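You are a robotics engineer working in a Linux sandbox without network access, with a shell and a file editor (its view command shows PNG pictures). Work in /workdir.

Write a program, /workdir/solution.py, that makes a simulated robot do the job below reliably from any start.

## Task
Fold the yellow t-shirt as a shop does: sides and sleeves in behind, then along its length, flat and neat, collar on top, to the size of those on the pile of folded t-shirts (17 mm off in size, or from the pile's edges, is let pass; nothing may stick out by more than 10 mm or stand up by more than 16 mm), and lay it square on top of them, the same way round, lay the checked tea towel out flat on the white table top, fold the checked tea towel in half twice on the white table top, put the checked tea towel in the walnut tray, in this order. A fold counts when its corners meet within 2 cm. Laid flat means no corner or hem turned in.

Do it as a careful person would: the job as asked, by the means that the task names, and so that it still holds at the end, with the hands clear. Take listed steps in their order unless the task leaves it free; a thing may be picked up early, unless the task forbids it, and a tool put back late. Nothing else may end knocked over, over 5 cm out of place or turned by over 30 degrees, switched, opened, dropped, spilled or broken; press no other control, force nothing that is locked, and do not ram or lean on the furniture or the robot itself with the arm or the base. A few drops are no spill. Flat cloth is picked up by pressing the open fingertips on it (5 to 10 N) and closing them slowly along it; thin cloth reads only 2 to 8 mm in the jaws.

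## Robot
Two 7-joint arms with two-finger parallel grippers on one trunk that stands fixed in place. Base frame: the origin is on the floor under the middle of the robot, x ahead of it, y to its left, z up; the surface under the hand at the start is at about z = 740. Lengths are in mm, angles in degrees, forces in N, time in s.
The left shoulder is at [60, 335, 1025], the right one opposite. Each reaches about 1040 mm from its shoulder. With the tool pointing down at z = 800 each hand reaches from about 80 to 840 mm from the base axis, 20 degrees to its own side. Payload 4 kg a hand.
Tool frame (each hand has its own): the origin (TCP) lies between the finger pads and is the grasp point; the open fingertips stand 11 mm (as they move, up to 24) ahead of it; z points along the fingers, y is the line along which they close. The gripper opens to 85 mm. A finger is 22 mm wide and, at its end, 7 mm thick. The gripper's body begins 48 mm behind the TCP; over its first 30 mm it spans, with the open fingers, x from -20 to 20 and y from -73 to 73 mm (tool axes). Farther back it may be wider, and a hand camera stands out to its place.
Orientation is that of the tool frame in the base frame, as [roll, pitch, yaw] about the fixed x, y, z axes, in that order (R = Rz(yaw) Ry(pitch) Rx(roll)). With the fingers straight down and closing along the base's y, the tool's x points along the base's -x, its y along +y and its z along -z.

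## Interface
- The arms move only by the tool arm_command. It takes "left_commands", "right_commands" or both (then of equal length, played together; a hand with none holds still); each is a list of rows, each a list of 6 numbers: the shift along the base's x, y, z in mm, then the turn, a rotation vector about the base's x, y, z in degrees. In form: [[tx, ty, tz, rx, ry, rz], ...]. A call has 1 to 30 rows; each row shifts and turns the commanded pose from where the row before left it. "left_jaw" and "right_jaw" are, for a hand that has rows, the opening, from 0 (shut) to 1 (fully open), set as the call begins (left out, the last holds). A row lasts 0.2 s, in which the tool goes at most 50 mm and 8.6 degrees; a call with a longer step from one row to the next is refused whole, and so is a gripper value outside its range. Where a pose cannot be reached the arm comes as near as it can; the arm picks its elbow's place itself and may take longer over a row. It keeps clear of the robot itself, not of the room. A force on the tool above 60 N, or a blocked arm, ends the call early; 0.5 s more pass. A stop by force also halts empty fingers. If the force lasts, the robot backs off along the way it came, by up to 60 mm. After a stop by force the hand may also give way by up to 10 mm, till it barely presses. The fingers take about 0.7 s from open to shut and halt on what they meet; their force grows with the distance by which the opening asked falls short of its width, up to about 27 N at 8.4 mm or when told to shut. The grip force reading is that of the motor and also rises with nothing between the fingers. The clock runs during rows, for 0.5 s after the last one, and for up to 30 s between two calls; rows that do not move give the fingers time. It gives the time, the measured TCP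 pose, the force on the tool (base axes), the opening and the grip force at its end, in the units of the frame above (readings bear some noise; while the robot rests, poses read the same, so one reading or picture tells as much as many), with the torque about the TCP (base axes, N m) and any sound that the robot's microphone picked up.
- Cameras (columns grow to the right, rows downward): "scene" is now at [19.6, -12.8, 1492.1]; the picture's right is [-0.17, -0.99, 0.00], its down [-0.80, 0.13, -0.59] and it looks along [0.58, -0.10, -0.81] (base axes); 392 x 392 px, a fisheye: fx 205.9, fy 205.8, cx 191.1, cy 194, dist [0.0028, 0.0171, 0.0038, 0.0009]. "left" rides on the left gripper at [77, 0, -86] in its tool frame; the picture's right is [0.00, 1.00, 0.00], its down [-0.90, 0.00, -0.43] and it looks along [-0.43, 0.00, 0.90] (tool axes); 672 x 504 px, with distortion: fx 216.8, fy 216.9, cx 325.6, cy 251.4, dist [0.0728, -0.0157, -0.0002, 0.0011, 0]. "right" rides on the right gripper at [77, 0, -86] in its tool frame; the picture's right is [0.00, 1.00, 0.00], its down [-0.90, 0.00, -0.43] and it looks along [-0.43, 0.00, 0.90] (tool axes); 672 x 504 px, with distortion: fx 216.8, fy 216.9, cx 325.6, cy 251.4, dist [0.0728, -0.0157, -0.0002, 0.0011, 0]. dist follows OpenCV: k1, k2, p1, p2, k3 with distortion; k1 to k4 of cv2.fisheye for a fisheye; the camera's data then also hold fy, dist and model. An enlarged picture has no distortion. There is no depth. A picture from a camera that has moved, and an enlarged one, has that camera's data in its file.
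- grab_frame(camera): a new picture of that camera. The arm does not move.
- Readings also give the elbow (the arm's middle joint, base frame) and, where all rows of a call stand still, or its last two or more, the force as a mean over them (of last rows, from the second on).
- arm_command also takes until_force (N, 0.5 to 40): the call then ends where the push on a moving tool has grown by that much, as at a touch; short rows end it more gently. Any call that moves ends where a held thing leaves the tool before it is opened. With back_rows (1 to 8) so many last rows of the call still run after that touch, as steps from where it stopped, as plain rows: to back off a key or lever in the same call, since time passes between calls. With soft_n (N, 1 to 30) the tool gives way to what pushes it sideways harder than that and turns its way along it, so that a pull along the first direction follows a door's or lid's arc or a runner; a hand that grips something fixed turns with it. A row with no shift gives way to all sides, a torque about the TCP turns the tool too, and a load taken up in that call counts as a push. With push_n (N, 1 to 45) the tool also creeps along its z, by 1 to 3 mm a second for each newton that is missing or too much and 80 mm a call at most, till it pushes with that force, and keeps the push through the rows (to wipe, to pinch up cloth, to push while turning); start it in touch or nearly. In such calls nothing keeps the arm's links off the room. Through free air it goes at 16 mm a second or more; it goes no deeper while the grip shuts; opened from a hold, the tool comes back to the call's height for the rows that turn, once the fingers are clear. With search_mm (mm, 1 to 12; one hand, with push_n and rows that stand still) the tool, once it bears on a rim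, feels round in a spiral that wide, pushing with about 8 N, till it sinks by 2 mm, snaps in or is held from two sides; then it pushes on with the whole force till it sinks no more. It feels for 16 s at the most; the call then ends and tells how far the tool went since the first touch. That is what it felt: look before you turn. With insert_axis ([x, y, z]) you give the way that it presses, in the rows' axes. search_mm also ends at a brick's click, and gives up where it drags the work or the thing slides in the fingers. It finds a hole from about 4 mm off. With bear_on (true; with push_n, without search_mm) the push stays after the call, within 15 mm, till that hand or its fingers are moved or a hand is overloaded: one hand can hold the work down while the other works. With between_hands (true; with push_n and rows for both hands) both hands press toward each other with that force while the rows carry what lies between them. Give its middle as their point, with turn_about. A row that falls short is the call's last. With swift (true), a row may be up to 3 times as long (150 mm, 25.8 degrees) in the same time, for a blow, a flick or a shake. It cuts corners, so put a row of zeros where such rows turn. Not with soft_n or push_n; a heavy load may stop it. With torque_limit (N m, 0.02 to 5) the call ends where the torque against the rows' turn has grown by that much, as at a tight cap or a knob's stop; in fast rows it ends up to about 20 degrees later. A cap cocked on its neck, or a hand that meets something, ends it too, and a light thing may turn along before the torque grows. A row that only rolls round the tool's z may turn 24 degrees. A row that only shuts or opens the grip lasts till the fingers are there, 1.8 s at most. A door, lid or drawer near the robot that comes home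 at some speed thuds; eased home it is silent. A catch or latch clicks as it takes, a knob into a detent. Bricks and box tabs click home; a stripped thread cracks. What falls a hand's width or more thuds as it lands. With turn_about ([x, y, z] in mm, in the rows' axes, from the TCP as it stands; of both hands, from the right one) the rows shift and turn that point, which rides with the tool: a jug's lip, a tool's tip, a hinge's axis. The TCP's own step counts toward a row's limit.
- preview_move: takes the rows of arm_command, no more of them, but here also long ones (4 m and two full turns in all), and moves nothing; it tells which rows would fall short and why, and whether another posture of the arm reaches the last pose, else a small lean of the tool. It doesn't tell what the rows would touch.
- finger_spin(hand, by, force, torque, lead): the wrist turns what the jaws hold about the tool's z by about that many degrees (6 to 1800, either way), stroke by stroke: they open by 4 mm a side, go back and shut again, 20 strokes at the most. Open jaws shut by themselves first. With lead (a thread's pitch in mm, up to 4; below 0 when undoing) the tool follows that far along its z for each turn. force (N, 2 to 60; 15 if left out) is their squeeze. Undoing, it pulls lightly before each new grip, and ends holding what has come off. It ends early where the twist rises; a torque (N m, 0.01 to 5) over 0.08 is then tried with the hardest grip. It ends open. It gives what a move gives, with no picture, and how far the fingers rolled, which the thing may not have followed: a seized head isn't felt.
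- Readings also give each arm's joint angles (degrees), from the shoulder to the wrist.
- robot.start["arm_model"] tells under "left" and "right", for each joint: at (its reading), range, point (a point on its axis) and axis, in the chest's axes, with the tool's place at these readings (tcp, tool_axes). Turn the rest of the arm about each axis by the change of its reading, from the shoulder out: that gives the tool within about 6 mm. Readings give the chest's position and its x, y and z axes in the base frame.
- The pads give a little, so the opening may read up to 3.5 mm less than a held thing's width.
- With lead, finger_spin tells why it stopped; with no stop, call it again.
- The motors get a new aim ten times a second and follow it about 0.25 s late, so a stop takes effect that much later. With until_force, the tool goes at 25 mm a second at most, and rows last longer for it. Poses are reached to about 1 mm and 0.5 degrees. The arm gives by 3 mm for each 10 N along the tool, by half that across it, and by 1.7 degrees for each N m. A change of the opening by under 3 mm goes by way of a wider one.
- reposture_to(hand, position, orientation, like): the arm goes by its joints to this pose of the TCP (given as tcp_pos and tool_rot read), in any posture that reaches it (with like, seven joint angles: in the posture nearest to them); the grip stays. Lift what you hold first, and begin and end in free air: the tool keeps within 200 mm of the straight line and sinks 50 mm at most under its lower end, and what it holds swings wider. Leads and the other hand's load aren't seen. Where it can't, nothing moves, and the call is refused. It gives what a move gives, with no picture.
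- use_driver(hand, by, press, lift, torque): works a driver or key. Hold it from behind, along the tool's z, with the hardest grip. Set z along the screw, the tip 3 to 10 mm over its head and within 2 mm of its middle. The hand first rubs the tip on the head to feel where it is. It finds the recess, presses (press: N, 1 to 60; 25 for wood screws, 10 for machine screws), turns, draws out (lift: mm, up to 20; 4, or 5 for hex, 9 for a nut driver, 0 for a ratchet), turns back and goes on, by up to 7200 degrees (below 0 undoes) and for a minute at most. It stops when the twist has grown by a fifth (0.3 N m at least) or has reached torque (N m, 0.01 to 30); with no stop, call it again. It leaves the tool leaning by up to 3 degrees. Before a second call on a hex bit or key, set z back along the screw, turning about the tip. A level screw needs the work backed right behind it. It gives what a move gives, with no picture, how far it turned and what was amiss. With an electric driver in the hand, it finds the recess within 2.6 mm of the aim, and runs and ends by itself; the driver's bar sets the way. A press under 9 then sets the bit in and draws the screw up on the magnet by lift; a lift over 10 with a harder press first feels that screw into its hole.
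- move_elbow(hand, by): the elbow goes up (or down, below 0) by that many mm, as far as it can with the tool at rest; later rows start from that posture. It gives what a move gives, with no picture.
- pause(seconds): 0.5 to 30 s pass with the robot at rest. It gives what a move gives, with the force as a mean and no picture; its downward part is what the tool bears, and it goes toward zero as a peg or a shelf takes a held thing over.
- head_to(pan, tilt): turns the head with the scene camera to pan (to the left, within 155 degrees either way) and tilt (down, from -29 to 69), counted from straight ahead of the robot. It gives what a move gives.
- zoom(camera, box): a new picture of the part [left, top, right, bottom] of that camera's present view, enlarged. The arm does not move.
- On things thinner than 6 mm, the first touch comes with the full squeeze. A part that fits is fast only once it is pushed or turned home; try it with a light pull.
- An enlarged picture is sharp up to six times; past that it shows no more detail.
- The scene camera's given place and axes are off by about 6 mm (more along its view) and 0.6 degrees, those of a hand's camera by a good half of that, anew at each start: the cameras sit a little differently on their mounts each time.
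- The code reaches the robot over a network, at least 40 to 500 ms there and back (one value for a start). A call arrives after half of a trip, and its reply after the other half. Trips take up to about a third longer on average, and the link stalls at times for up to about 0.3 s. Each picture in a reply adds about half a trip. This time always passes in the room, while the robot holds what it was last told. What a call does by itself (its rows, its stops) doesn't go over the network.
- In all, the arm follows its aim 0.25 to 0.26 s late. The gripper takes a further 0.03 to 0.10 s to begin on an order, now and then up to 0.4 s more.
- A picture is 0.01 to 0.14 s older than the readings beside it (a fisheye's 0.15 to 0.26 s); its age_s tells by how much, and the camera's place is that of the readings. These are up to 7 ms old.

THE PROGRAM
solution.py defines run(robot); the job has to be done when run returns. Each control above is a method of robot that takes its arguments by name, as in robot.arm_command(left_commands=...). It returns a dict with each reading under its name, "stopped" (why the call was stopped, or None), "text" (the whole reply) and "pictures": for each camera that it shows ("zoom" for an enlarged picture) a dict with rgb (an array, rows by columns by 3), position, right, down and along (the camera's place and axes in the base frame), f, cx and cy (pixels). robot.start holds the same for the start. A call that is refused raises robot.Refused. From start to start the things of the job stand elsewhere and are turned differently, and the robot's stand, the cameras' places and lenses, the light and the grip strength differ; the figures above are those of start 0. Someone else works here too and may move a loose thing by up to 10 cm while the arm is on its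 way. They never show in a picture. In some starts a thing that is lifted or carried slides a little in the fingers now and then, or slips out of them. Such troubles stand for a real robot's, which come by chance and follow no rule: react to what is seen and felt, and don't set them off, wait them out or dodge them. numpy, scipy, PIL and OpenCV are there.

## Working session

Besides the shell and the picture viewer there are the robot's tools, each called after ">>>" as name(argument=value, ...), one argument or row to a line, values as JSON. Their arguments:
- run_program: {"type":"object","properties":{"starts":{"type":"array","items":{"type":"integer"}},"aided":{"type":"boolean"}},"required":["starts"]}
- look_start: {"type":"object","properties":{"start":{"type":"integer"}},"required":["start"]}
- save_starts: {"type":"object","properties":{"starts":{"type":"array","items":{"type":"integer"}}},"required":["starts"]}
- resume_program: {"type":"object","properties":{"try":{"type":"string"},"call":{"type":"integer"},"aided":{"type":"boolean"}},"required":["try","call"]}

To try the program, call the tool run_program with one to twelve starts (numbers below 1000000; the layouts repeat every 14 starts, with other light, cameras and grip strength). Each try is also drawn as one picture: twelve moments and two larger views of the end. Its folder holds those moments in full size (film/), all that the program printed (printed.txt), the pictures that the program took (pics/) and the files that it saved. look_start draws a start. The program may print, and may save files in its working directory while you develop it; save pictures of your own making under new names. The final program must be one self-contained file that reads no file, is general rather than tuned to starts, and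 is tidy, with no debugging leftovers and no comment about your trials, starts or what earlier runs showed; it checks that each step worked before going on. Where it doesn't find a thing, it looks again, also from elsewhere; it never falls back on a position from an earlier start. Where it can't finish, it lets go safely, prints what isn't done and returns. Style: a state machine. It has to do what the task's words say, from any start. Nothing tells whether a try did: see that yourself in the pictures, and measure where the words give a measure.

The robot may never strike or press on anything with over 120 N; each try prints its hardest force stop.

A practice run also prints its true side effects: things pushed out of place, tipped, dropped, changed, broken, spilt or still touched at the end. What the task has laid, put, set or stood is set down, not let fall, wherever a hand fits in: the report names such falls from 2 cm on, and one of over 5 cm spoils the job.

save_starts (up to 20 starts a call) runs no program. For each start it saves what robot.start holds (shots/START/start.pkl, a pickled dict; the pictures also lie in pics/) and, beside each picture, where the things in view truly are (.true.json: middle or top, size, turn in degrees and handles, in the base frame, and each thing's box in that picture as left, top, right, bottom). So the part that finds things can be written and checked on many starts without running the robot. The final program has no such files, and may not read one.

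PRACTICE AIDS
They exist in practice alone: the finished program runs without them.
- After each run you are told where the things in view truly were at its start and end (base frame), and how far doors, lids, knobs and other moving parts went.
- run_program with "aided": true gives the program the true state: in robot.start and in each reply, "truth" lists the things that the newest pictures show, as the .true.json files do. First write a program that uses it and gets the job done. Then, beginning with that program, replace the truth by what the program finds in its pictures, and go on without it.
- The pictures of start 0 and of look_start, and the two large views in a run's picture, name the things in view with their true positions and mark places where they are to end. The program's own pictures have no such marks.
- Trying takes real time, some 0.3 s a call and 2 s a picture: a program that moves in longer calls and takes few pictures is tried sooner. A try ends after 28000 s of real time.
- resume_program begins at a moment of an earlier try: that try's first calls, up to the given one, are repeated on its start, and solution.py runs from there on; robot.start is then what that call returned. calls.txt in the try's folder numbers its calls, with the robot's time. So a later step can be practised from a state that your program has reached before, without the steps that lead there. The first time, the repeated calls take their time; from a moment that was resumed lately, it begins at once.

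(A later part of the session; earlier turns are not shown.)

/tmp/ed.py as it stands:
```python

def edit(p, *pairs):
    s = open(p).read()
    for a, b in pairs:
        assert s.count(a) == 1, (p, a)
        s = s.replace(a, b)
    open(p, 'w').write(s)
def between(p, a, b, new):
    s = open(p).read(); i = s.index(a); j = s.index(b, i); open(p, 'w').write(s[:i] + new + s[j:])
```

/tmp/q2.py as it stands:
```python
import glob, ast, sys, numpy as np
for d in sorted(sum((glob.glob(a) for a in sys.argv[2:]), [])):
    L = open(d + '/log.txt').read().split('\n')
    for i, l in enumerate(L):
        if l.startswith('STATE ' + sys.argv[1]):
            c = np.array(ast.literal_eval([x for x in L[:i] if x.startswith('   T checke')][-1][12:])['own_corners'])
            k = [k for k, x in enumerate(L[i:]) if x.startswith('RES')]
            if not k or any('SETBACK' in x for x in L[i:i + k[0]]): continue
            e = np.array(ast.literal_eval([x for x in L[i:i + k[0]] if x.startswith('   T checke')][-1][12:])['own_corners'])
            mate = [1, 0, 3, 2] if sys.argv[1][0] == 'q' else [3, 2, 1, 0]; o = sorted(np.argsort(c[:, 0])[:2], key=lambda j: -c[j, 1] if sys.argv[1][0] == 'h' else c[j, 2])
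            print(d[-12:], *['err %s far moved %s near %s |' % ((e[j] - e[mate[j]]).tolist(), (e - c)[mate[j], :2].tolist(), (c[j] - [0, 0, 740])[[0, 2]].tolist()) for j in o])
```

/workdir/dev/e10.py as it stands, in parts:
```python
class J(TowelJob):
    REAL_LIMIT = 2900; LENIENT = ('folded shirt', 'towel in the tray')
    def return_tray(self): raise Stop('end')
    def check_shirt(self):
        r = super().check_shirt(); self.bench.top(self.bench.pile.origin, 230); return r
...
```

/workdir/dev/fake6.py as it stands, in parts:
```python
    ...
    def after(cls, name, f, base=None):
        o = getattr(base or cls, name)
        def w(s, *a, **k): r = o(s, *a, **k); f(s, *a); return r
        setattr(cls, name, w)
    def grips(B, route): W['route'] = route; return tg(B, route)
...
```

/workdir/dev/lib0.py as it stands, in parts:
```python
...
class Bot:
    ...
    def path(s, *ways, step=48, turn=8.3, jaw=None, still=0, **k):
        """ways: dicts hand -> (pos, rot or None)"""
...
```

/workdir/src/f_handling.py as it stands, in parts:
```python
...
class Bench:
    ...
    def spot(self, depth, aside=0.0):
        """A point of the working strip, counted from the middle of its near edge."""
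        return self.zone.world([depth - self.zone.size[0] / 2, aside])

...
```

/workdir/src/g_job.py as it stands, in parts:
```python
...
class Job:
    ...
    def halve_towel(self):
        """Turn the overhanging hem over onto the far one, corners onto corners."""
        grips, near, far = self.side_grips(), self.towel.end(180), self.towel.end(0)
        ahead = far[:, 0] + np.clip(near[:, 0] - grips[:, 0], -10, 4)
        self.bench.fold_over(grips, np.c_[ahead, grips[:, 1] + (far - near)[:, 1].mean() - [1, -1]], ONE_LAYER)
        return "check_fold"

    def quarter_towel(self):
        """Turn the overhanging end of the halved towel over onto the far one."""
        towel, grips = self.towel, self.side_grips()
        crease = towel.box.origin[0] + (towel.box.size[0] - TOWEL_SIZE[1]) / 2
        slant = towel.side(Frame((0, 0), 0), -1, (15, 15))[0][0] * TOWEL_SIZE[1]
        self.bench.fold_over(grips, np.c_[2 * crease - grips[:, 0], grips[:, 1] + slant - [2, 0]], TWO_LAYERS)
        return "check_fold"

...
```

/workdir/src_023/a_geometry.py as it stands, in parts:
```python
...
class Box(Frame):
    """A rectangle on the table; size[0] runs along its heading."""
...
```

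View /workdir/viz/m.jpg

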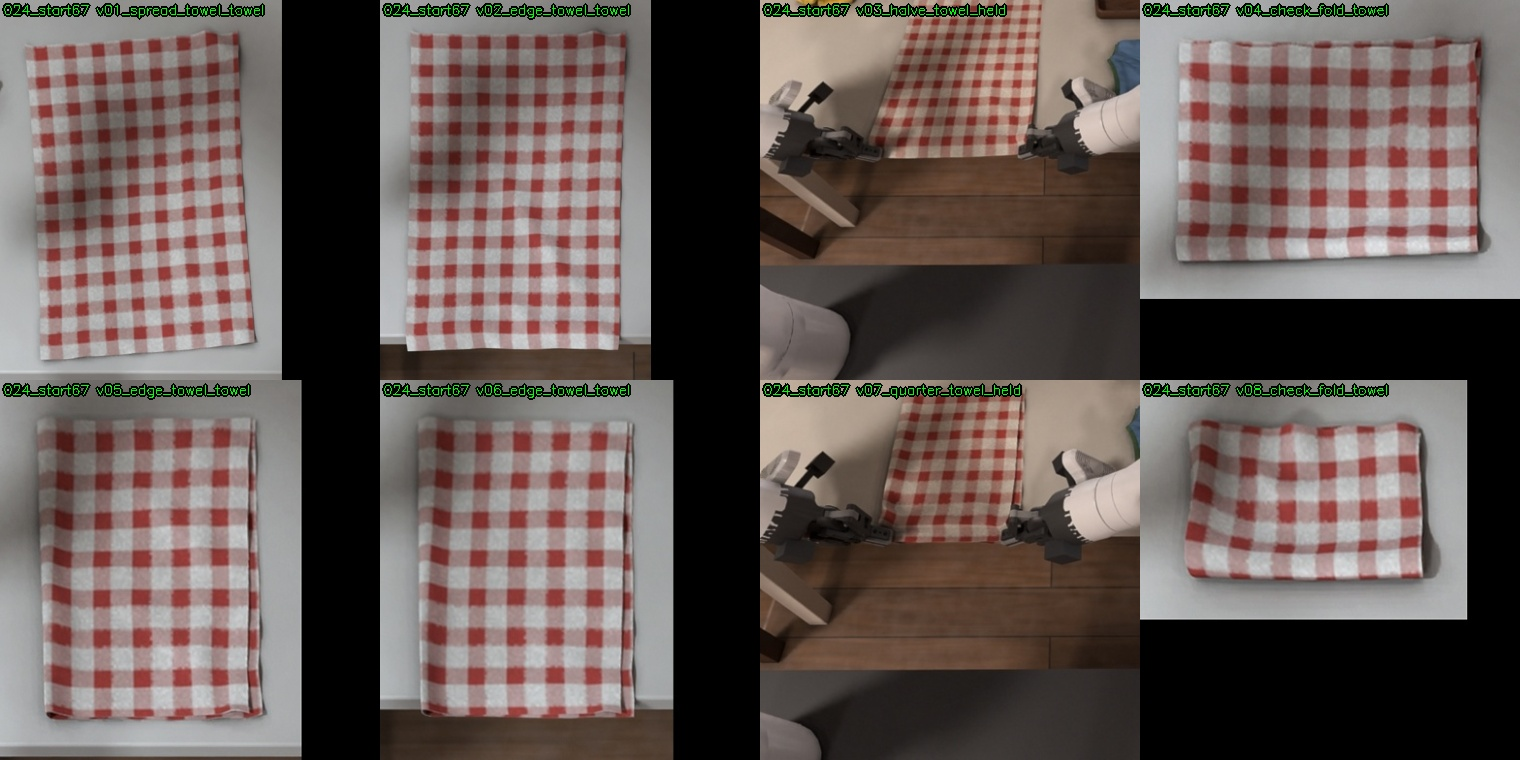

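```bash
cd /workdir && cat dev/fake6.py; sed -n 1,60p dev/fake4.py
```

```text
# dry run of the towel states with drawn towels
import sys, os, cv2, time, numpy as np
sys.path.insert(0, '/workdir/dev'); from fake import Fake; from fake4 import YC, PILE, TRAY
def go(n, bad):
    d = f'/tmp/fake_start{n}'; os.system(f'rm -rf {d}; mkdir {d}'); os.chdir(d)
    g = {'__name__': 'sol'}; exec(compile(open('/workdir/solution.py').read(), '/workdir/solution.py', 'exec'), g)
    Box, Fr = g['Box'], g['Frame']; D = g['DevBench']; D.held = D.hung = D.top = D.calibrate = D.dump = D.close_view = lambda *a: None; L = n % 14; p = PILE[L]
    W = dict(pile=Box(p[:2], p[2] + 90, (223, 182)), tray=Box(TRAY[L][:2], TRAY[L][2], (270, 194)), towel=Box((560, YC[L] + 360), 20, (260, 200)), bad=bad)
    def overview(B):
        B.arms.withdraw(); B.table = Box((699, YC[L]), 0, (690, 1190)); B.cloth_borders = {'towel': g['resample'](W['towel'].corners(), 12)}; return 1
    D.overview = overview; g['find_pile'] = lambda *a: W['pile']; g['find_tray'] = lambda *a: W['tray']; g['Arms'].feel_height = lambda *a: 40
    def look(B, name):
        B.arms.withdraw(); b = W['towel']; pts = b.corners()
        v = g['TopView'](pts.min(0) - 40, pts.max(0) + 40, 1.0, 0, np.array([20, 0, 750.])); m = v.filled(pts)
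        l = np.floor((b.local(v.points) + b.size / 2) / 21).astype(int) % 2; k = (1 - l).sum(-1)
        rgb = np.ones(v.shape + (3,), np.float32); rgb[m] = np.array([[1.2, 1.2, 1.2], [1.2, .8, .8], [1.1, .25, .25]])[k[m]]; v.paint(rgb); B.cloth_borders['towel'] = g['resample'](pts, 12)
        return v, g['towel_mask'](v, B.table)
    D.look = look; B0 = D.__mro__[1]; J = g['Job']; tg = B0.tray_grips
    def after(cls, name, f, base=None):
        o = getattr(base or cls, name)
        def w(s, *a, **k): r = o(s, *a, **k); f(s, *a); return r
        setattr(cls, name, w)
    def grips(B, route): W['route'] = route; return tg(B, route)
    D.tray_grips = grips
    after(D, 'slide_tray', lambda B, *a: W.update(tray=Box(W['route'][-1, :2], W['route'][-1, 2], B.tray.size)))
    after(D, 'lift_and_lay', lambda B, *a: W.update(towel=Box(B.spot(265), 88 * (n % 2), (436, 294))))
    after(D, 'trail_out', lambda B, *a: W.update(towel=Box(B.spot(a[3] if len(a) > 3 else 230), 88, (436, 120))))
    after(D, 'fold_under', lambda B, *a: W.update(towel=Box(B.spot(160), 91, (294, 218))))
    after(D, 'fold_over', lambda B, *a: W.update(towel=Box(B.spot(200), 91, (218, 146))))
    def intray(B, *a): W.update(towel=Box(W['tray'].origin, 90, (218 + 60 * W['bad'], 146)), bad=0)
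    after(D, 'lift_over_rim', intray)
    def slid(j, depth): s = j.folded_size() - 2; W.update(towel=Box((j.bench.spot(depth + s[0] / 2)[0], W['towel'].origin[1]), 0, s))
    after(J, 'slide_towel', slid)
    g['TowelJob'].res = lambda *a: None; g['J'].LENIENT = (); g['J'].return_tray = J.return_tray
    f = Fake(n); t = time.process_time(); j = g['J'](g['Spy'](f)); j.survey(); j.packet_offset = (1, 0, 0); j.run('park_tray')
    print(n, 'sim %.0f cpu %.0f' % (f.t, time.process_time() - t), flush=True); os.system("grep STATE log.txt | cut -d' ' -f2 | tr '\\n' ' '; echo")
for a in sys.argv[1:]: go(abs(int(a)), int(a) < 0)
# scripted dry run of the state machine: checks planning per layout
import sys, os, cv2, time, numpy as np
sys.path.insert(0, '/workdir/dev'); from fake import Fake
YC = {0:-40,1:-40,2:110,3:-90,4:-190,5:-40,6:-90,7:10,8:-90,9:-40,10:-190,11:110,12:-90,13:110}
PILE = {0:(603,-457,28),1:(478,-412,4),2:(585,-280,14),3:(492,-458,4),4:(535,-590,15),5:(581,-371,-2),6:(523,-525,-13),7:(511,-268,-2),8:(495,-508,2),9:(579,-348,13),10:(557,-553,22),11:(475,-215,2),12:(488,-487,3),13:(573,-301,3)}
TRAY = {0:(645,-80,111),1:(787,-297,177),2:(691,42,20),3:(767,-448,2),4:(726,-250,28),5:(579,-39,111),6:(736,-183,23),7:(787,-357,76),8:(760,-307,77),9:(683,-14,107),10:(556,-193,8),11:(738,-218,90),12:(754,-424,80),13:(649,109,145)}
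def synth(g, pts):
    v = g['TopView'](pts.min(0) - 40, pts.max(0) + 40, 1.0, 0, np.array([20, 0, 750.])); m = v.filled(pts)
    rgb = np.ones(v.shape + (3,), np.float32); rgb[m] *= 1.2
    c = np.linalg.norm(v.points - pts.mean(0), axis=-1) < 15; rgb[c] = (1.2, .2, .2); v.paint(rgb); return v, m
def go(n, verbose):
    d = f'/tmp/fake_start{n}'; os.system(f'rm -rf {d}; mkdir {d}'); os.chdir(d)
    g = {'__name__': 'sol'}; exec(compile(open('/workdir/solution.py').read(), '/workdir/solution.py', 'exec'), g)
    Box, Fr = g['Box'], g['Frame']; D = g['DevBench']; D.held = D.hung = D.top = D.calibrate = D.dump = D.close_view = lambda *a: None; L = n % 14; p = PILE[L]
    W = dict(pile=Box(p[:2], p[2] + 90, (223, 182)), tray=Box(TRAY[L][:2], TRAY[L][2], (270, 194)), heap=np.array([500., YC[L] + 360]), sheap=np.array([790., YC[L] + 370]), n={})
    out = []
    def overview(B):
        B.arms.withdraw(); B.table = Box((699, YC[L]), 0, (690, 1190)); B.cloth_borders = {}
        if 'towelpts' in W: B.cloth_borders['towel'] = g['resample'](W['towelpts'], 12)
        else: B.cloth_borders['towel'] = W['heap'] + 105 * g['ray'](np.arange(0, 360, 15))
        if B.state in ('survey', 'park_tray'): B.cloth_borders['shirt'] = W['sheap'] + 110 * g['ray'](np.arange(0, 360, 15))
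        return 1
    D.overview = overview; g['find_pile'] = lambda *a: W['pile']; g['find_tray'] = lambda *a: W['tray']; g['Arms'].feel_height = lambda *a: 40
    half = np.array([(-5,151),(262,157),(250,198),(342,243),(395,130),(428,62),(438,50),(421,0)], float); T = np.vstack([half, half[-2::-1] * [1, -1]])
    def look(B, name):
        B.arms.withdraw(); y0 = B.zone.origin[1]; s = B.state; i = W['n'][s] = W['n'].get(s, -1) + 1; J = W['job']
        if s == 'spread_shirt': pts = [np.array([[600, y0 + 100], [700, y0 - 110], [800, y0 + 100.]]), Fr((950, y0), 180).world(np.clip(T, [120, -300], 500)), Fr((812, y0), 180).world(T)][min(i, 2)]
        elif s == 'fold_second_side': W['F'] = J.shirt_frame; pts = W['F'].world(np.clip(T, [-9, -300], [500, 90]))
        elif s == 'fetch_pile': pts = W['F'].world(np.clip(T, [-9, -90], [500, 90]))
        elif name == 'shirt': pts = (W['pile'].corners() - [20, 0]) * 750 / 698 + [20, 0]
        elif s == 'spread_towel': raise g['Stop']('ok')
        elif s == 'x': pts = [W['heap'] + 100 * g['ray'](np.arange(0, 360, 72)), np.array([[580, y0 + 280], [520, y0], [580, y0 - 190], [640, y0.item()]]), Box((590, y0) if n % 2 else (660, y0), 90 * (n % 2), (436, 294)).corners()][min(i, 2)]
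        elif s == 'quarter_towel': pts = Box(J.fold_edge.world([-100, 0]), J.fold_edge.angle, (218, 294)).corners()
        else: pts = W['towelpts'] = Box(J.fold_edge.world([-65, 0]), J.fold_edge.angle, (147, 218)).corners()
        return synth(g, pts)
    D.look = look
    def intray(J): W['towelpts'] = W['tray'].corners(-30); return True
    g['Job'].towel_in_tray = intray
    init = g['Job'].__init__
    def ini(J, r): init(J, r); W['job'] = J
    g['Job'].__init__ = ini
    B0 = D.__mro__[1]; pp, sh, tg = B0.push_pile, B0.shift_heap, B0.tray_grips
    def push(B, goal): pp(B, goal); W['pile'] = Box(goal.origin, goal.angle, B.pile.size); out.append('pile->%s' % g['rnd'](np.r_[goal.origin, goal.angle]))
    def shift(B, a, b): sh(B, a, b); W['heap'] = b + [12, 0]; out.append('heap->%s' % g['rnd'](b))
    def grips(B, route): W['route'] = route; return tg(B, route)
    st = B0.slide_tray
    def slide(B, goals): st(B, goals); r = W['route']; W['tray'] = Box(r[-1, :2], r[-1, 2], B.tray.size); out.append('tray->%s/%d' % (g['rnd'](r[-1]), len(r)))
    D.push_pile, D.shift_heap, D.tray_grips, D.slide_tray = push, shift, grips, slide
    fw = g['Arms'].first_workable
    def first(s, plans):
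        plan = fw(s, plans); out.append('%s:%.0f' % (W['job'].bench.state[5:8], min(c for c, _ in plans)))
        if verbose: print(out[-1], {h[0]: [g['rnd'](t[0]), g['rnd'](s.within_reach(h, t[-1]))] for h, t in plan.items()})
        return plan
    g['Arms'].first_workable = first
    f = Fake(n); t = time.process_time(); g['run'](f); print(n, 'y0', W['job'].bench.zone.origin[1], 'sim %.0f cpu %.0f' % (f.t, time.process_time() - t), ' '.join(out)); os.system('grep FAULT log.txt')
if __name__ == '__main__':
    for n in map(int, sys.argv[1:]): go(n, len(sys.argv) == 2)
```

```bash
cd /workdir && cat > /tmp/x.py <<'E'
import sys; sys.path.insert(0,'/tmp')
from ed import *
edit('src/g_job.py', ("ahead = far[:, 0] + np.clip(near[:, 0] - grips[:, 0], -10, 4)", "ahead = far[:, 0] + 6 + np.clip(near[:, 0] - grips[:, 0], -10, 4)"),
 ("np.c_[2 * crease - grips[:, 0], grips[:, 1] + slant - [2, 0]]", "np.c_[2 * crease - grips[:, 0] - 2, grips[:, 1] + slant - [4, 2]]"))
edit('dev/fake6.py', ("    after(D, 'fold_under', lambda B, *a: W.update(towel=Box(B.spot(160), 91, (294, 218))))\n", ""),
 ("W.update(towel=Box(B.spot(200), 91, (218, 146)))", "W.update(towel=Box(B.spot(200), 91, (218, 146)) if W['towel'].size.max() < 400 else Box(B.spot(305), 91, (294, 218)))"),
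 ("W.update(towel=Box(B.spot(265), 88 * (n % 2), (436, 294)))", "W.update(towel=Box(B.spot(265), 88 * (n % 2) * (W['towel'].size[0] < 400), (436, 294)))"))
edit('dev/e10.py', ("REAL_LIMIT = 2900", "REAL_LIMIT = 2100"))
E
python3 /tmp/x.py; ./build.sh dev/common.py dev/e10.py; python3 dev/fake6.py 7 2 -11 2>&1 | cut -c1-900; python3 /tmp/q2.py quarter 'runs/023*' 'runs/022*' | cut -c1-200
```

```text
2192 solution.py
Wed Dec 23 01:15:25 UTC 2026
Not done: fold the t-shirt and lay it on the pile; put the pile back in its place
7 sim 420 cpu 5
survey park_tray spread_towel lift_towel spread_towel shift_towel spread_towel shift_towel spread_towel smooth_towel spread_towel lift_towel spread_towel smooth_towel spread_towel edge_towel halve_towel check_fold edge_towel edge_towel quarter_towel check_fold edge_towel fetch_tray fetch_tray edge_towel load_tray check_towel return_tray return_tray 
Not done: fold the t-shirt and lay it on the pile; put the pile back in its place
2 sim 301 cpu 4
survey park_tray park_tray spread_towel lift_towel spread_towel smooth_towel spread_towel edge_towel halve_towel check_fold edge_towel edge_towel quarter_towel check_fold edge_towel fetch_tray fetch_tray edge_towel load_tray check_towel return_tray return_tray 
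Not done: fold the t-shirt and lay it on the pile; put the pile back in its place
11 sim 808 cpu 9
survey park_tray spread_towel lift_towel spread_towel shift_towel spread_towel shift_towel spread_towel smooth_towel spread_towel lift_towel spread_towel smooth_towel spread_towel edge_towel halve_towel check_fold edge_towel edge_towel quarter_towel check_fold edge_towel fetch_tray fetch_tray edge_towel load_tray check_towel clear_tray clear_tray park_tray park_tray spread_towel lift_towel spread_towel smooth_towel spread_towel lift_towel spread_towel smooth_towel spread_towel edge_towel halve_towel check_fold edge_towel edge_towel quarter_towel check_fold edge_towel fetch_tray fetch_tray edge_towel load_tray check_towel return_tray return_tray 
023_start193 err [5, 2, 2] far moved [-5, -4] near [332, 3] | err [11, 8, -2] far moved [-4, -4] near [330, 5] |
023_start195 err [37, -29, -1] far moved [-11, 2] near [321, -21] | err [6, -2, 1] far moved [-7, 2] near [331, -11] |
023_start203 err [2, 3, 5] far moved [0, -5] near [328, 3] | err [-6, 14, 0] far moved [5, -4] near [335, 5] |
023_start207 err [-9, -3, 11] far moved [-4, 0] near [335, -2] | err [7, -3, 0] far moved [-2, 0] near [328, 4] |
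023_start217 err [-5, 1, 6] far moved [-2, 1] near [330, -3] | err [-4, 4, 0] far moved [0, 1] near [330, 7] |
023_start223 err [10, -7, 2] far moved [-11, 6] near [332, 0] | err [9, 2, -1] far moved [-10, 5] near [330, 2] |
```

>>> run_program(
  starts=[231,235,226,237,245,249,240,251,259,263,254,265],
  aided=true,
)

```text
start 231: the program ran to its end; ended at 527 s after 299 calls; force stops 0; side effects: none; picture: runs/025_start231/film.png
truly, at the start (base frame, mm): yellow t-shirt middle [778.0, 440.0, 773.0], its own corners (two of the hem, then the upper outer ends) [[727.0, 360.0, 742.0], [703.0, 535.0, 745.0], [773.0, 508.0, 741.0], [782.0, 418.0, 741.0]], the middle of its top edge [795.0, 505.0, 742.0], 19% lying open; checked tea towel middle [536.0, 350.0, 763.0], its own corners [[489.0, 358.0, 741.0], [454.0, 304.0, 774.0], [639.0, 329.0, 741.0], [611.0, 456.0, 743.0]], 20% lying open; white table top top [699.0, 10.0, 740.0], turned 90.0 degrees; linen tray top [788.0, -357.0, 746.0], turned 76.0 degrees; long brass spacer middle [569.0, 708.0, 773.0], turned -90.0 degrees; folded blue t-shirt middle [511.0, -268.0, 771.0], turned -2.0 degrees; nylon collar middle [424.0, 685.0, 745.0], turned -90.0 degrees; folded green t-shirt middle [521.0, -258.0, 750.0], turned -5.0 degrees; long brass spacer middle [569.0, 758.0, 773.0], turned -90.0 degrees; domed nut middle [359.0, 695.0, 751.0], turned -90.0 degrees; iron bridge middle [489.0, 760.0, 748.0], turned -90.0 degrees; burr spindle middle [569.0, 810.0, 820.0], turned -90.0 degrees; pin block middle [569.0, 760.0, 752.0], turned -90.0 degrees; grind wheel middle [424.0, 760.0, 746.0], turned -90.0 degrees; thumb nut middle [359.0, 760.0, 746.0], turned -90.0 degrees
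truly, at the end (base frame, mm): yellow t-shirt middle [793.0, 470.0, 772.0], its own corners (two of the hem, then the upper outer ends) [[739.0, 392.0, 742.0], [715.0, 561.0, 742.0], [778.0, 516.0, 741.0], [793.0, 442.0, 741.0]], the middle of its top edge [807.0, 527.0, 742.0], 18% lying open; checked tea towel middle [588.0, 102.0, 750.0], its own corners [[648.0, -9.0, 753.0], [653.0, -5.0, 747.0], [652.0, -7.0, 748.0], [655.0, -4.0, 752.0]], 25% lying open; white table top top [699.0, 10.0, 740.0], turned 90.0 degrees; linen tray top [596.0, 112.0, 746.0], turned 90.0 degrees; walnut tray middle [596.0, 112.0, 755.0], turned 90.0 degrees; folded blue t-shirt middle [511.0, -268.0, 771.0], turned -2.0 degrees; folded green t-shirt middle [521.0, -258.0, 750.0], turned -5.0 degrees
halve_towel: the fingers do not get past the table's edge
<run_path>.Stop: end

start 235: the program ran to its end; ended at 597 s after 287 calls; force stops 0; side effects: none; picture: runs/025_start235/film.png
truly, at the start (base frame, mm): yellow t-shirt middle [773.0, 509.0, 773.0], its own corners (two of the hem, then the upper outer ends) [[725.0, 428.0, 742.0], [695.0, 602.0, 745.0], [765.0, 577.0, 741.0], [777.0, 488.0, 741.0]], the middle of its top edge [787.0, 575.0, 742.0], 18% lying open; checked tea towel middle [486.0, 433.0, 760.0], its own corners [[441.0, 463.0, 741.0], [382.0, 403.0, 765.0], [561.0, 391.0, 741.0], [590.0, 528.0, 741.0]], 23% lying open; white table top top [699.0, 110.0, 740.0], turned 90.0 degrees; linen tray top [739.0, -219.0, 746.0], turned 90.0 degrees; folded blue t-shirt middle [475.0, -215.0, 771.0], turned 2.0 degrees; folded green t-shirt middle [481.0, -204.0, 750.0], turned 0.0 degrees
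truly, at the end (base frame, mm): yellow t-shirt middle [611.0, 575.0, 762.0], its own corners (two of the hem, then the upper outer ends) [[493.0, 499.0, 742.0], [520.0, 506.0, 743.0], [736.0, 541.0, 747.0], [782.0, 582.0, 746.0]], the middle of its top edge [662.0, 590.0, 741.0], 32% lying open; checked tea towel middle [594.0, 157.0, 749.0], its own corners [[668.0, 53.0, 755.0], [665.0, 55.0, 756.0], [653.0, 53.0, 762.0], [663.0, 53.0, 747.0]], 25% lying open; white table top top [699.0, 110.0, 740.0], turned 90.0 degrees; linen tray top [599.0, 161.0, 746.0], turned 90.0 degrees; walnut tray middle [599.0, 161.0, 755.0], turned 90.0 degrees; folded blue t-shirt middle [475.0, -215.0, 771.0], turned 2.0 degrees; folded green t-shirt middle [481.0, -204.0, 750.0], turned 0.0 degrees
<run_path>.Stop: end

start 226: the program ran to its end; ended at 615 s after 285 calls; force stops 0; side effects: none; picture: runs/025_start226/film.png
truly, at the start (base frame, mm): yellow t-shirt middle [799.0, 521.0, 773.0], its own corners (two of the hem, then the upper outer ends) [[773.0, 431.0, 742.0], [699.0, 591.0, 745.0], [774.0, 585.0, 741.0], [808.0, 502.0, 741.0]], the middle of its top edge [796.0, 589.0, 742.0], 18% lying open; checked tea towel middle [511.0, 478.0, 761.0], its own corners [[471.0, 524.0, 741.0], [406.0, 459.0, 750.0], [618.0, 474.0, 741.0], [613.0, 565.0, 741.0]], 20% lying open; white table top top [699.0, 110.0, 740.0], turned 90.0 degrees; linen tray top [693.0, 43.0, 746.0], turned -161.0 degrees; nylon collar middle [424.0, 785.0, 745.0], turned -90.0 degrees; domed nut middle [359.0, 795.0, 751.0], turned -90.0 degrees; long brass spacer middle [569.0, 808.0, 773.0], turned -90.0 degrees; grind wheel middle [424.0, 860.0, 746.0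], turned -90.0 degrees; thumb nut middle [359.0, 860.0, 746.0], turned -90.0 degrees; iron bridge middle [489.0, 860.0, 748.0], turned -90.0 degrees; long brass spacer middle [569.0, 858.0, 773.0], turned -90.0 degrees; walnut tray middle [693.0, 43.0, 755.0], turned -161.0 degrees; pin block middle [569.0, 860.0, 752.0], turned -90.0 degrees; burr spindle middle [569.0, 910.0, 820.0], turned -90.0 degrees
truly, at the end (base frame, mm): yellow t-shirt middle [799.0, 521.0, 773.0], its own corners (two of the hem, then the upper outer ends) [[773.0, 431.0, 742.0], [699.0, 591.0, 745.0], [774.0, 585.0, 741.0], [808.0, 502.0, 741.0]], the middle of its top edge [796.0, 589.0, 742.0], 18% lying open; checked tea towel middle [593.0, 93.0, 750.0], its own corners [[658.0, -16.0, 759.0], [664.0, -11.0, 747.0], [666.0, -11.0, 749.0], [667.0, -8.0, 755.0]], 26% lying open; white table top top [699.0, 110.0, 740.0], turned 90.0 degrees; linen tray top [599.0, 96.0, 746.0], turned -90.0 degrees; walnut tray middle [599.0, 96.0, 755.0], turned -90.0 degrees; folded blue t-shirt middle [585.0, -280.0, 771.0], turned 14.0 degrees; folded green t-shirt middle [583.0, -266.0, 750.0], turned 11.0 degrees
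<run_path>.Stop: end

start 237: the program ran to its end; ended at 408 s after 210 calls; force stops 0; side effects: none; picture: runs/025_start237/film.png
truly, at the start (base frame, mm): yellow t-shirt middle [793.0, 504.0, 773.0], its own corners (two of the hem, then the upper outer ends) [[744.0, 423.0, 742.0], [715.0, 597.0, 745.0], [786.0, 572.0, 741.0], [797.0, 483.0, 741.0]], the middle of its top edge [808.0, 570.0, 742.0], 18% lying open; checked tea towel middle [517.0, 422.0, 762.0], its own corners [[471.0, 445.0, 741.0], [419.0, 394.0, 769.0], [626.0, 414.0, 741.0], [596.0, 528.0, 742.0]], 20% lying open; white table top top [699.0, 110.0, 740.0], turned 90.0 degrees; linen tray top [640.0, 115.0, 746.0], turned -35.0 degrees; walnut tray middle [640.0, 115.0, 755.0], turned -35.0 degrees
truly, at the end (base frame, mm): yellow t-shirt middle [793.0, 504.0, 773.0], its own corners (two of the hem, then the upper outer ends) [[744.0, 423.0, 742.0], [715.0, 597.0, 745.0], [786.0, 572.0, 741.0], [797.0, 483.0, 741.0]], the middle of its top edge [808.0, 570.0, 742.0], 18% lying open; checked tea towel middle [590.0, 76.0, 750.0], its own corners [[660.0, -29.0, 753.0], [662.0, -27.0, 753.0], [649.0, -30.0, 759.0], [660.0, -28.0, 748.0]], 27% lying open; white table top top [699.0, 110.0, 740.0], turned 90.0 degrees; linen tray top [598.0, 79.0, 746.0], turned -90.0 degrees; walnut tray middle [598.0, 79.0, 755.0], turned -90.0 degrees; folded blue t-shirt middle [573.0, -301.0, 771.0], turned 3.0 degrees; folded green t-shirt middle [579.0, -289.0, 750.0], turned 0.0 degrees
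<run_path>.Stop: end

start 245: the program ran to its end; ended at 406 s after 229 calls; force stops 0; side effects: none; picture: runs/025_start245/film.png
truly, at the start (base frame, mm): yellow t-shirt middle [778.0, 440.0, 773.0], its own corners (two of the hem, then the upper outer ends) [[727.0, 360.0, 742.0], [703.0, 535.0, 745.0], [773.0, 508.0, 741.0], [782.0, 419.0, 741.0]], the middle of its top edge [795.0, 505.0, 742.0], 19% lying open; checked tea towel middle [536.0, 351.0, 763.0], its own corners [[489.0, 358.0, 741.0], [454.0, 304.0, 774.0], [639.0, 329.0, 741.0], [611.0, 456.0, 743.0]], 20% lying open; white table top top [699.0, 10.0, 740.0], turned 90.0 degrees; linen tray top [788.0, -356.0, 746.0], turned 76.0 degrees; folded blue t-shirt middle [511.0, -268.0, 771.0], turned -2.0 degrees; folded green t-shirt middle [522.0, -258.0, 750.0], turned -5.0 degrees
truly, at the end (base frame, mm): yellow t-shirt middle [778.0, 440.0, 773.0], its own corners (two of the hem, then the upper outer ends) [[727.0, 360.0, 742.0], [703.0, 535.0, 745.0], [773.0, 508.0, 741.0], [782.0, 419.0, 741.0]], the middle of its top edge [795.0, 505.0, 742.0], 19% lying open; checked tea towel middle [593.0, 72.0, 750.0], its own corners [[664.0, -30.0, 755.0], [660.0, -34.0, 755.0], [652.0, -38.0, 755.0], [665.0, -31.0, 747.0]], 26% lying open; white table top top [699.0, 10.0, 740.0], turned 90.0 degrees; linen tray top [599.0, 83.0, 746.0], turned 90.0 degrees; walnut tray middle [599.0, 83.0, 755.0], turned 90.0 degrees; folded blue t-shirt middle [511.0, -268.0, 771.0], turned -2.0 degrees; folded green t-shirt middle [522.0, -258.0, 750.0], turned -5.0 degrees
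lift_towel: the left hand is empty
<run_path>.Stop: end

start 249: the program ran to its end; ended at 443 s after 260 calls; force stops 0; side effects: none; picture: runs/025_start249/film.png
truly, at the start (base frame, mm): yellow t-shirt middle [773.0, 509.0, 773.0], its own corners (two of the hem, then the upper outer ends) [[725.0, 428.0, 742.0], [695.0, 602.0, 745.0], [765.0, 577.0, 741.0], [777.0, 488.0, 741.0]], the middle of its top edge [787.0, 575.0, 742.0], 18% lying open; checked tea towel middle [486.0, 433.0, 760.0], its own corners [[441.0, 463.0, 741.0], [382.0, 403.0, 765.0], [561.0, 391.0, 741.0], [590.0, 528.0, 741.0]], 23% lying open; white table top top [699.0, 110.0, 740.0], turned 90.0 degrees; linen tray top [739.0, -219.0, 746.0], turned 90.0 degrees; folded blue t-shirt middle [475.0, -215.0, 771.0], turned 2.0 degrees; folded green t-shirt middle [481.0, -204.0, 750.0], turned 0.0 degrees; long brass spacer middle [569.0, 808.0, 773.0], turned -90.0 degrees; nylon collar middle [424.0, 785.0, 745.0], turned -90.0 degrees; domed nut middle [359.0, 795.0, 751.0], turned -90.0 degrees; long brass spacer middle [569.0, 858.0, 773.0], turned -90.0 degrees; iron bridge middle [489.0, 860.0, 748.0], turned -90.0 degrees; grind wheel middle [424.0, 860.0, 746.0], turned -90.0 degrees; burr spindle middle [569.0, 910.0, 820.0], turned -90.0 degrees; pin block middle [569.0, 860.0, 752.0], turned -90.0 degrees; thumb nut middle [359.0, 860.0, 746.0], turned -90.0 degrees
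truly, at the end (base frame, mm): yellow t-shirt middle [773.0, 509.0, 773.0], its own corners (two of the hem, then the upper outer ends) [[725.0, 428.0, 742.0], [695.0, 602.0, 745.0], [765.0, 577.0, 741.0], [777.0, 488.0, 741.0]], the middle of its top edge [787.0, 575.0, 742.0], 18% lying open; checked tea towel middle [589.0, 172.0, 749.0], its own corners [[657.0, 67.0, 751.0], [661.0, 66.0, 748.0], [657.0, 64.0, 748.0], [644.0, 79.0, 763.0]], 26% lying open; white table top top [699.0, 110.0, 740.0], turned 90.0 degrees; linen tray top [597.0, 174.0, 746.0], turned 90.0 degrees; walnut tray middle [597.0, 174.0, 755.0], turned 90.0 degrees; folded blue t-shirt middle [475.0, -215.0, 771.0], turned 2.0 degrees; folded green t-shirt middle [481.0, -204.0, 750.0], turned 0.0 degrees
lift_towel: stopped in row 1 (left hand): the held thing left the tool; the commanded pose is now the measured one
<run_path>.Stop: end

start 240: the program ran to its end; ended at 427 s after 238 calls; force stops 0; side effects: none; picture: runs/025_start240/film.png
truly, at the start (base frame, mm): yellow t-shirt middle [799.0, 521.0, 773.0], its own corners (two of the hem, then the upper outer ends) [[773.0, 431.0, 742.0], [699.0, 591.0, 745.0], [774.0, 585.0, 741.0], [808.0, 502.0, 741.0]], the middle of its top edge [796.0, 589.0, 742.0], 18% lying open; checked tea towel middle [511.0, 478.0, 761.0], its own corners [[471.0, 524.0, 741.0], [406.0, 459.0, 750.0], [618.0, 474.0, 741.0], [613.0, 565.0, 741.0]], 20% lying open; white table top top [699.0, 110.0, 740.0], turned 90.0 degrees; linen tray top [693.0, 43.0, 746.0], turned -161.0 degrees; walnut tray middle [693.0, 43.0, 755.0], turned -161.0 degrees; folded blue t-shirt middle [585.0, -280.0, 771.0], turned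 14.0 degrees; folded green t-shirt middle [583.0, -266.0, 750.0], turned 11.0 degrees
truly, at the end (base frame, mm): yellow t-shirt middle [799.0, 521.0, 773.0], its own corners (two of the hem, then the upper outer ends) [[773.0, 431.0, 742.0], [699.0, 591.0, 745.0], [774.0, 585.0, 741.0], [808.0, 502.0, 741.0]], the middle of its top edge [796.0, 589.0, 742.0], 18% lying open; checked tea towel middle [592.0, 55.0, 750.0], its own corners [[650.0, -53.0, 756.0], [663.0, -44.0, 747.0], [663.0, -50.0, 748.0], [663.0, -48.0, 755.0]], 26% lying open; white table top top [699.0, 110.0, 740.0], turned 90.0 degrees; linen tray top [596.0, 61.0, 746.0], turned -90.0 degrees; walnut tray middle [596.0, 61.0, 755.0], turned -90.0 degrees; folded blue t-shirt middle [585.0, -280.0, 771.0], turned 14.0 degrees; folded green t-shirt middle [583.0, -266.0, 750.0], turned 11.0 degrees
<run_path>.Stop: end

start 251: the program ran to its end; ended at 539 s after 280 calls; force stops 0; side effects: none; picture: runs/025_start251/film.png
truly, at the start (base frame, mm): yellow t-shirt middle [793.0, 504.0, 773.0], its own corners (two of the hem, then the upper outer ends) [[744.0, 423.0, 742.0], [715.0, 598.0, 745.0], [786.0, 573.0, 741.0], [797.0, 483.0, 741.0]], the middle of its top edge [808.0, 570.0, 742.0], 18% lying open; checked tea towel middle [517.0, 422.0, 762.0], its own corners [[471.0, 445.0, 741.0], [418.0, 394.0, 769.0], [626.0, 414.0, 741.0], [596.0, 528.0, 742.0]], 20% lying open; white table top top [699.0, 110.0, 740.0], turned 90.0 degrees; linen tray top [640.0, 115.0, 746.0], turned -35.0 degrees; walnut tray middle [640.0, 115.0, 755.0], turned -35.0 degrees; domed nut middle [359.0, 795.0, 751.0], turned -90.0 degrees; nylon collar middle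 [424.0, 785.0, 745.0], turned -90.0 degrees
truly, at the end (base frame, mm): yellow t-shirt middle [793.0, 504.0, 773.0], its own corners (two of the hem, then the upper outer ends) [[744.0, 423.0, 742.0], [715.0, 598.0, 745.0], [786.0, 573.0, 741.0], [797.0, 483.0, 741.0]], the middle of its top edge [808.0, 570.0, 742.0], 18% lying open; checked tea towel middle [590.0, 61.0, 749.0], its own corners [[653.0, -44.0, 755.0], [662.0, -43.0, 747.0], [661.0, -43.0, 753.0], [662.0, -43.0, 755.0]], 27% lying open; white table top top [699.0, 110.0, 740.0], turned 90.0 degrees; linen tray top [599.0, 65.0, 746.0], turned -90.0 degrees; walnut tray middle [599.0, 65.0, 755.0], turned -90.0 degrees; folded blue t-shirt middle [573.0, -301.0, 771.0], turned 3.0 degrees; folded green t-shirt middle [579.0, -289.0, 750.0], turned 0.0 degrees
<run_path>.Stop: end

start 259: the program ran to its end; ended at 635 s after 299 calls; force stops 0; side effects: none; picture: runs/025_start259/film.png
truly, at the start (base frame, mm): yellow t-shirt middle [778.0, 440.0, 773.0], its own corners (two of the hem, then the upper outer ends) [[727.0, 360.0, 742.0], [703.0, 535.0, 745.0], [773.0, 508.0, 741.0], [782.0, 418.0, 741.0]], the middle of its top edge [795.0, 505.0, 742.0], 19% lying open; checked tea towel middle [536.0, 350.0, 763.0], its own corners [[489.0, 358.0, 741.0], [454.0, 304.0, 774.0], [639.0, 329.0, 741.0], [611.0, 456.0, 743.0]], 20% lying open; white table top top [699.0, 10.0, 740.0], turned 90.0 degrees; linen tray top [788.0, -357.0, 746.0], turned 76.0 degrees; folded blue t-shirt middle [511.0, -268.0, 771.0], turned -2.0 degrees; folded green t-shirt middle [521.0, -258.0, 750.0], turned -5.0 degrees
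truly, at the end (base frame, mm): yellow t-shirt middle [803.0, 445.0, 769.0], its own corners (two of the hem, then the upper outer ends) [[741.0, 351.0, 742.0], [699.0, 520.0, 746.0], [774.0, 507.0, 741.0], [799.0, 418.0, 741.0]], the middle of its top edge [798.0, 507.0, 743.0], 20% lying open; checked tea towel middle [396.0, 76.0, 742.0], its own corners [[467.0, -25.0, 748.0], [470.0, -27.0, 747.0], [469.0, -28.0, 741.0], [460.0, -24.0, 756.0]], 25% lying open; white table top top [699.0, 10.0, 740.0], turned 90.0 degrees; linen tray top [788.0, -357.0, 746.0], turned 76.0 degrees; folded blue t-shirt middle [511.0, -268.0, 771.0], turned -2.0 degrees; folded green t-shirt middle [521.0, -258.0, 750.0], turned -5.0 degrees
<run_path>.Stop: time edge_towel

start 263: the program ran to its end; ended at 379 s after 206 calls; force stops 0; side effects: none; picture: runs/025_start263/film.png
truly, at the start (base frame, mm): yellow t-shirt middle [773.0, 509.0, 773.0], its own corners (two of the hem, then the upper outer ends) [[725.0, 428.0, 742.0], [695.0, 602.0, 745.0], [765.0, 577.0, 741.0], [777.0, 488.0, 741.0]], the middle of its top edge [787.0, 575.0, 742.0], 18% lying open; checked tea towel middle [486.0, 433.0, 760.0], its own corners [[441.0, 463.0, 741.0], [382.0, 403.0, 765.0], [561.0, 391.0, 741.0], [590.0, 528.0, 741.0]], 23% lying open; white table top top [699.0, 110.0, 740.0], turned 90.0 degrees; linen tray top [739.0, -219.0, 746.0], turned 90.0 degrees; folded blue t-shirt middle [475.0, -215.0, 771.0], turned 2.0 degrees; folded green t-shirt middle [481.0, -204.0, 750.0], turned 0.0 degrees
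truly, at the end (base frame, mm): yellow t-shirt middle [773.0, 509.0, 773.0], its own corners (two of the hem, then the upper outer ends) [[725.0, 428.0, 742.0], [695.0, 602.0, 745.0], [765.0, 577.0, 741.0], [777.0, 488.0, 741.0]], the middle of its top edge [787.0, 575.0, 742.0], 18% lying open; checked tea towel middle [588.0, 137.0, 749.0], its own corners [[661.0, 36.0, 747.0], [653.0, 32.0, 759.0], [658.0, 34.0, 758.0], [662.0, 34.0, 750.0]], 27% lying open; white table top top [699.0, 110.0, 740.0], turned 90.0 degrees; linen tray top [595.0, 142.0, 746.0], turned 90.0 degrees; walnut tray middle [595.0, 142.0, 755.0], turned 90.0 degrees; folded blue t-shirt middle [475.0, -215.0, 771.0], turned 2.0 degrees; folded green t-shirt middle [481.0, -204.0, 750.0], turned 0.0 degrees
<run_path>.Stop: end

start 254: the program ran to its end; ended at 567 s after 291 calls; force stops 0; side effects: none; picture: runs/025_start254/film.png
truly, at the start (base frame, mm): yellow t-shirt middle [799.0, 521.0, 773.0], its own corners (two of the hem, then the upper outer ends) [[773.0, 430.0, 742.0], [699.0, 591.0, 745.0], [774.0, 585.0, 741.0], [808.0, 502.0, 741.0]], the middle of its top edge [796.0, 588.0, 742.0], 18% lying open; checked tea towel middle [511.0, 478.0, 761.0], its own corners [[471.0, 524.0, 741.0], [406.0, 459.0, 750.0], [619.0, 474.0, 741.0], [613.0, 565.0, 741.0]], 20% lying open; white table top top [699.0, 110.0, 740.0], turned 90.0 degrees; linen tray top [693.0, 42.0, 746.0], turned -161.0 degrees; domed nut middle [359.0, 795.0, 751.0], turned -90.0 degrees; nylon collar middle [424.0, 785.0, 745.0], turned -90.0 degrees; walnut tray middle [693.0, 42.0, 755.0], turned -161.0 degrees
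truly, at the end (base frame, mm): yellow t-shirt middle [799.0, 521.0, 773.0], its own corners (two of the hem, then the upper outer ends) [[773.0, 430.0, 742.0], [699.0, 591.0, 745.0], [774.0, 585.0, 741.0], [808.0, 502.0, 741.0]], the middle of its top edge [796.0, 588.0, 742.0], 18% lying open; checked tea towel middle [593.0, 58.0, 750.0], its own corners [[661.0, -47.0, 761.0], [655.0, -42.0, 758.0], [664.0, -42.0, 747.0], [656.0, -46.0, 761.0]], 25% lying open; white table top top [699.0, 110.0, 740.0], turned 90.0 degrees; linen tray top [599.0, 58.0, 746.0], turned -90.0 degrees; walnut tray middle [599.0, 58.0, 755.0], turned -90.0 degrees; folded blue t-shirt middle [585.0, -280.0, 771.0], turned 14.0 degrees; folded green t-shirt middle [583.0, -266.0, 750.0], turned 11.0 degrees
<run_path>.Stop: end

start 265: the program ran to its end; ended at 408 s after 238 calls; force stops 0; side effects: none; picture: runs/025_start265/film.png
truly, at the start (base frame, mm): yellow t-shirt middle [793.0, 504.0, 773.0], its own corners (two of the hem, then the upper outer ends) [[744.0, 423.0, 742.0], [715.0, 597.0, 745.0], [786.0, 572.0, 741.0], [797.0, 483.0, 741.0]], the middle of its top edge [808.0, 570.0, 742.0], 18% lying open; checked tea towel middle [517.0, 422.0, 762.0], its own corners [[471.0, 445.0, 741.0], [419.0, 394.0, 769.0], [626.0, 414.0, 741.0], [596.0, 528.0, 742.0]], 20% lying open; white table top top [699.0, 110.0, 740.0], turned 90.0 degrees; linen tray top [640.0, 115.0, 746.0], turned -35.0 degrees; walnut tray middle [640.0, 115.0, 755.0], turned -35.0 degrees; nylon collar middle [424.0, 785.0, 745.0], turned -90.0 degrees; domed nut middle [359.0, 795.0, 751.0], turned -90.0 degrees; long brass spacer middle [569.0, 808.0, 773.0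], turned -90.0 degrees
truly, at the end (base frame, mm): yellow t-shirt middle [793.0, 504.0, 773.0], its own corners (two of the hem, then the upper outer ends) [[744.0, 423.0, 742.0], [715.0, 597.0, 745.0], [786.0, 572.0, 741.0], [797.0, 483.0, 741.0]], the middle of its top edge [808.0, 570.0, 742.0], 18% lying open; checked tea towel middle [589.0, 63.0, 750.0], its own corners [[661.0, -41.0, 755.0], [660.0, -36.0, 755.0], [647.0, -44.0, 758.0], [661.0, -41.0, 748.0]], 27% lying open; white table top top [699.0, 110.0, 740.0], turned 90.0 degrees; linen tray top [597.0, 70.0, 746.0], turned -89.0 degrees; walnut tray middle [597.0, 70.0, 755.0], turned -89.0 degrees; folded blue t-shirt middle [573.0, -301.0, 771.0], turned 3.0 degrees; folded green t-shirt middle [579.0, -289.0, 750.0], turned 0.0 degrees
lift_towel: the left hand is empty
<run_path>.Stop: end
```

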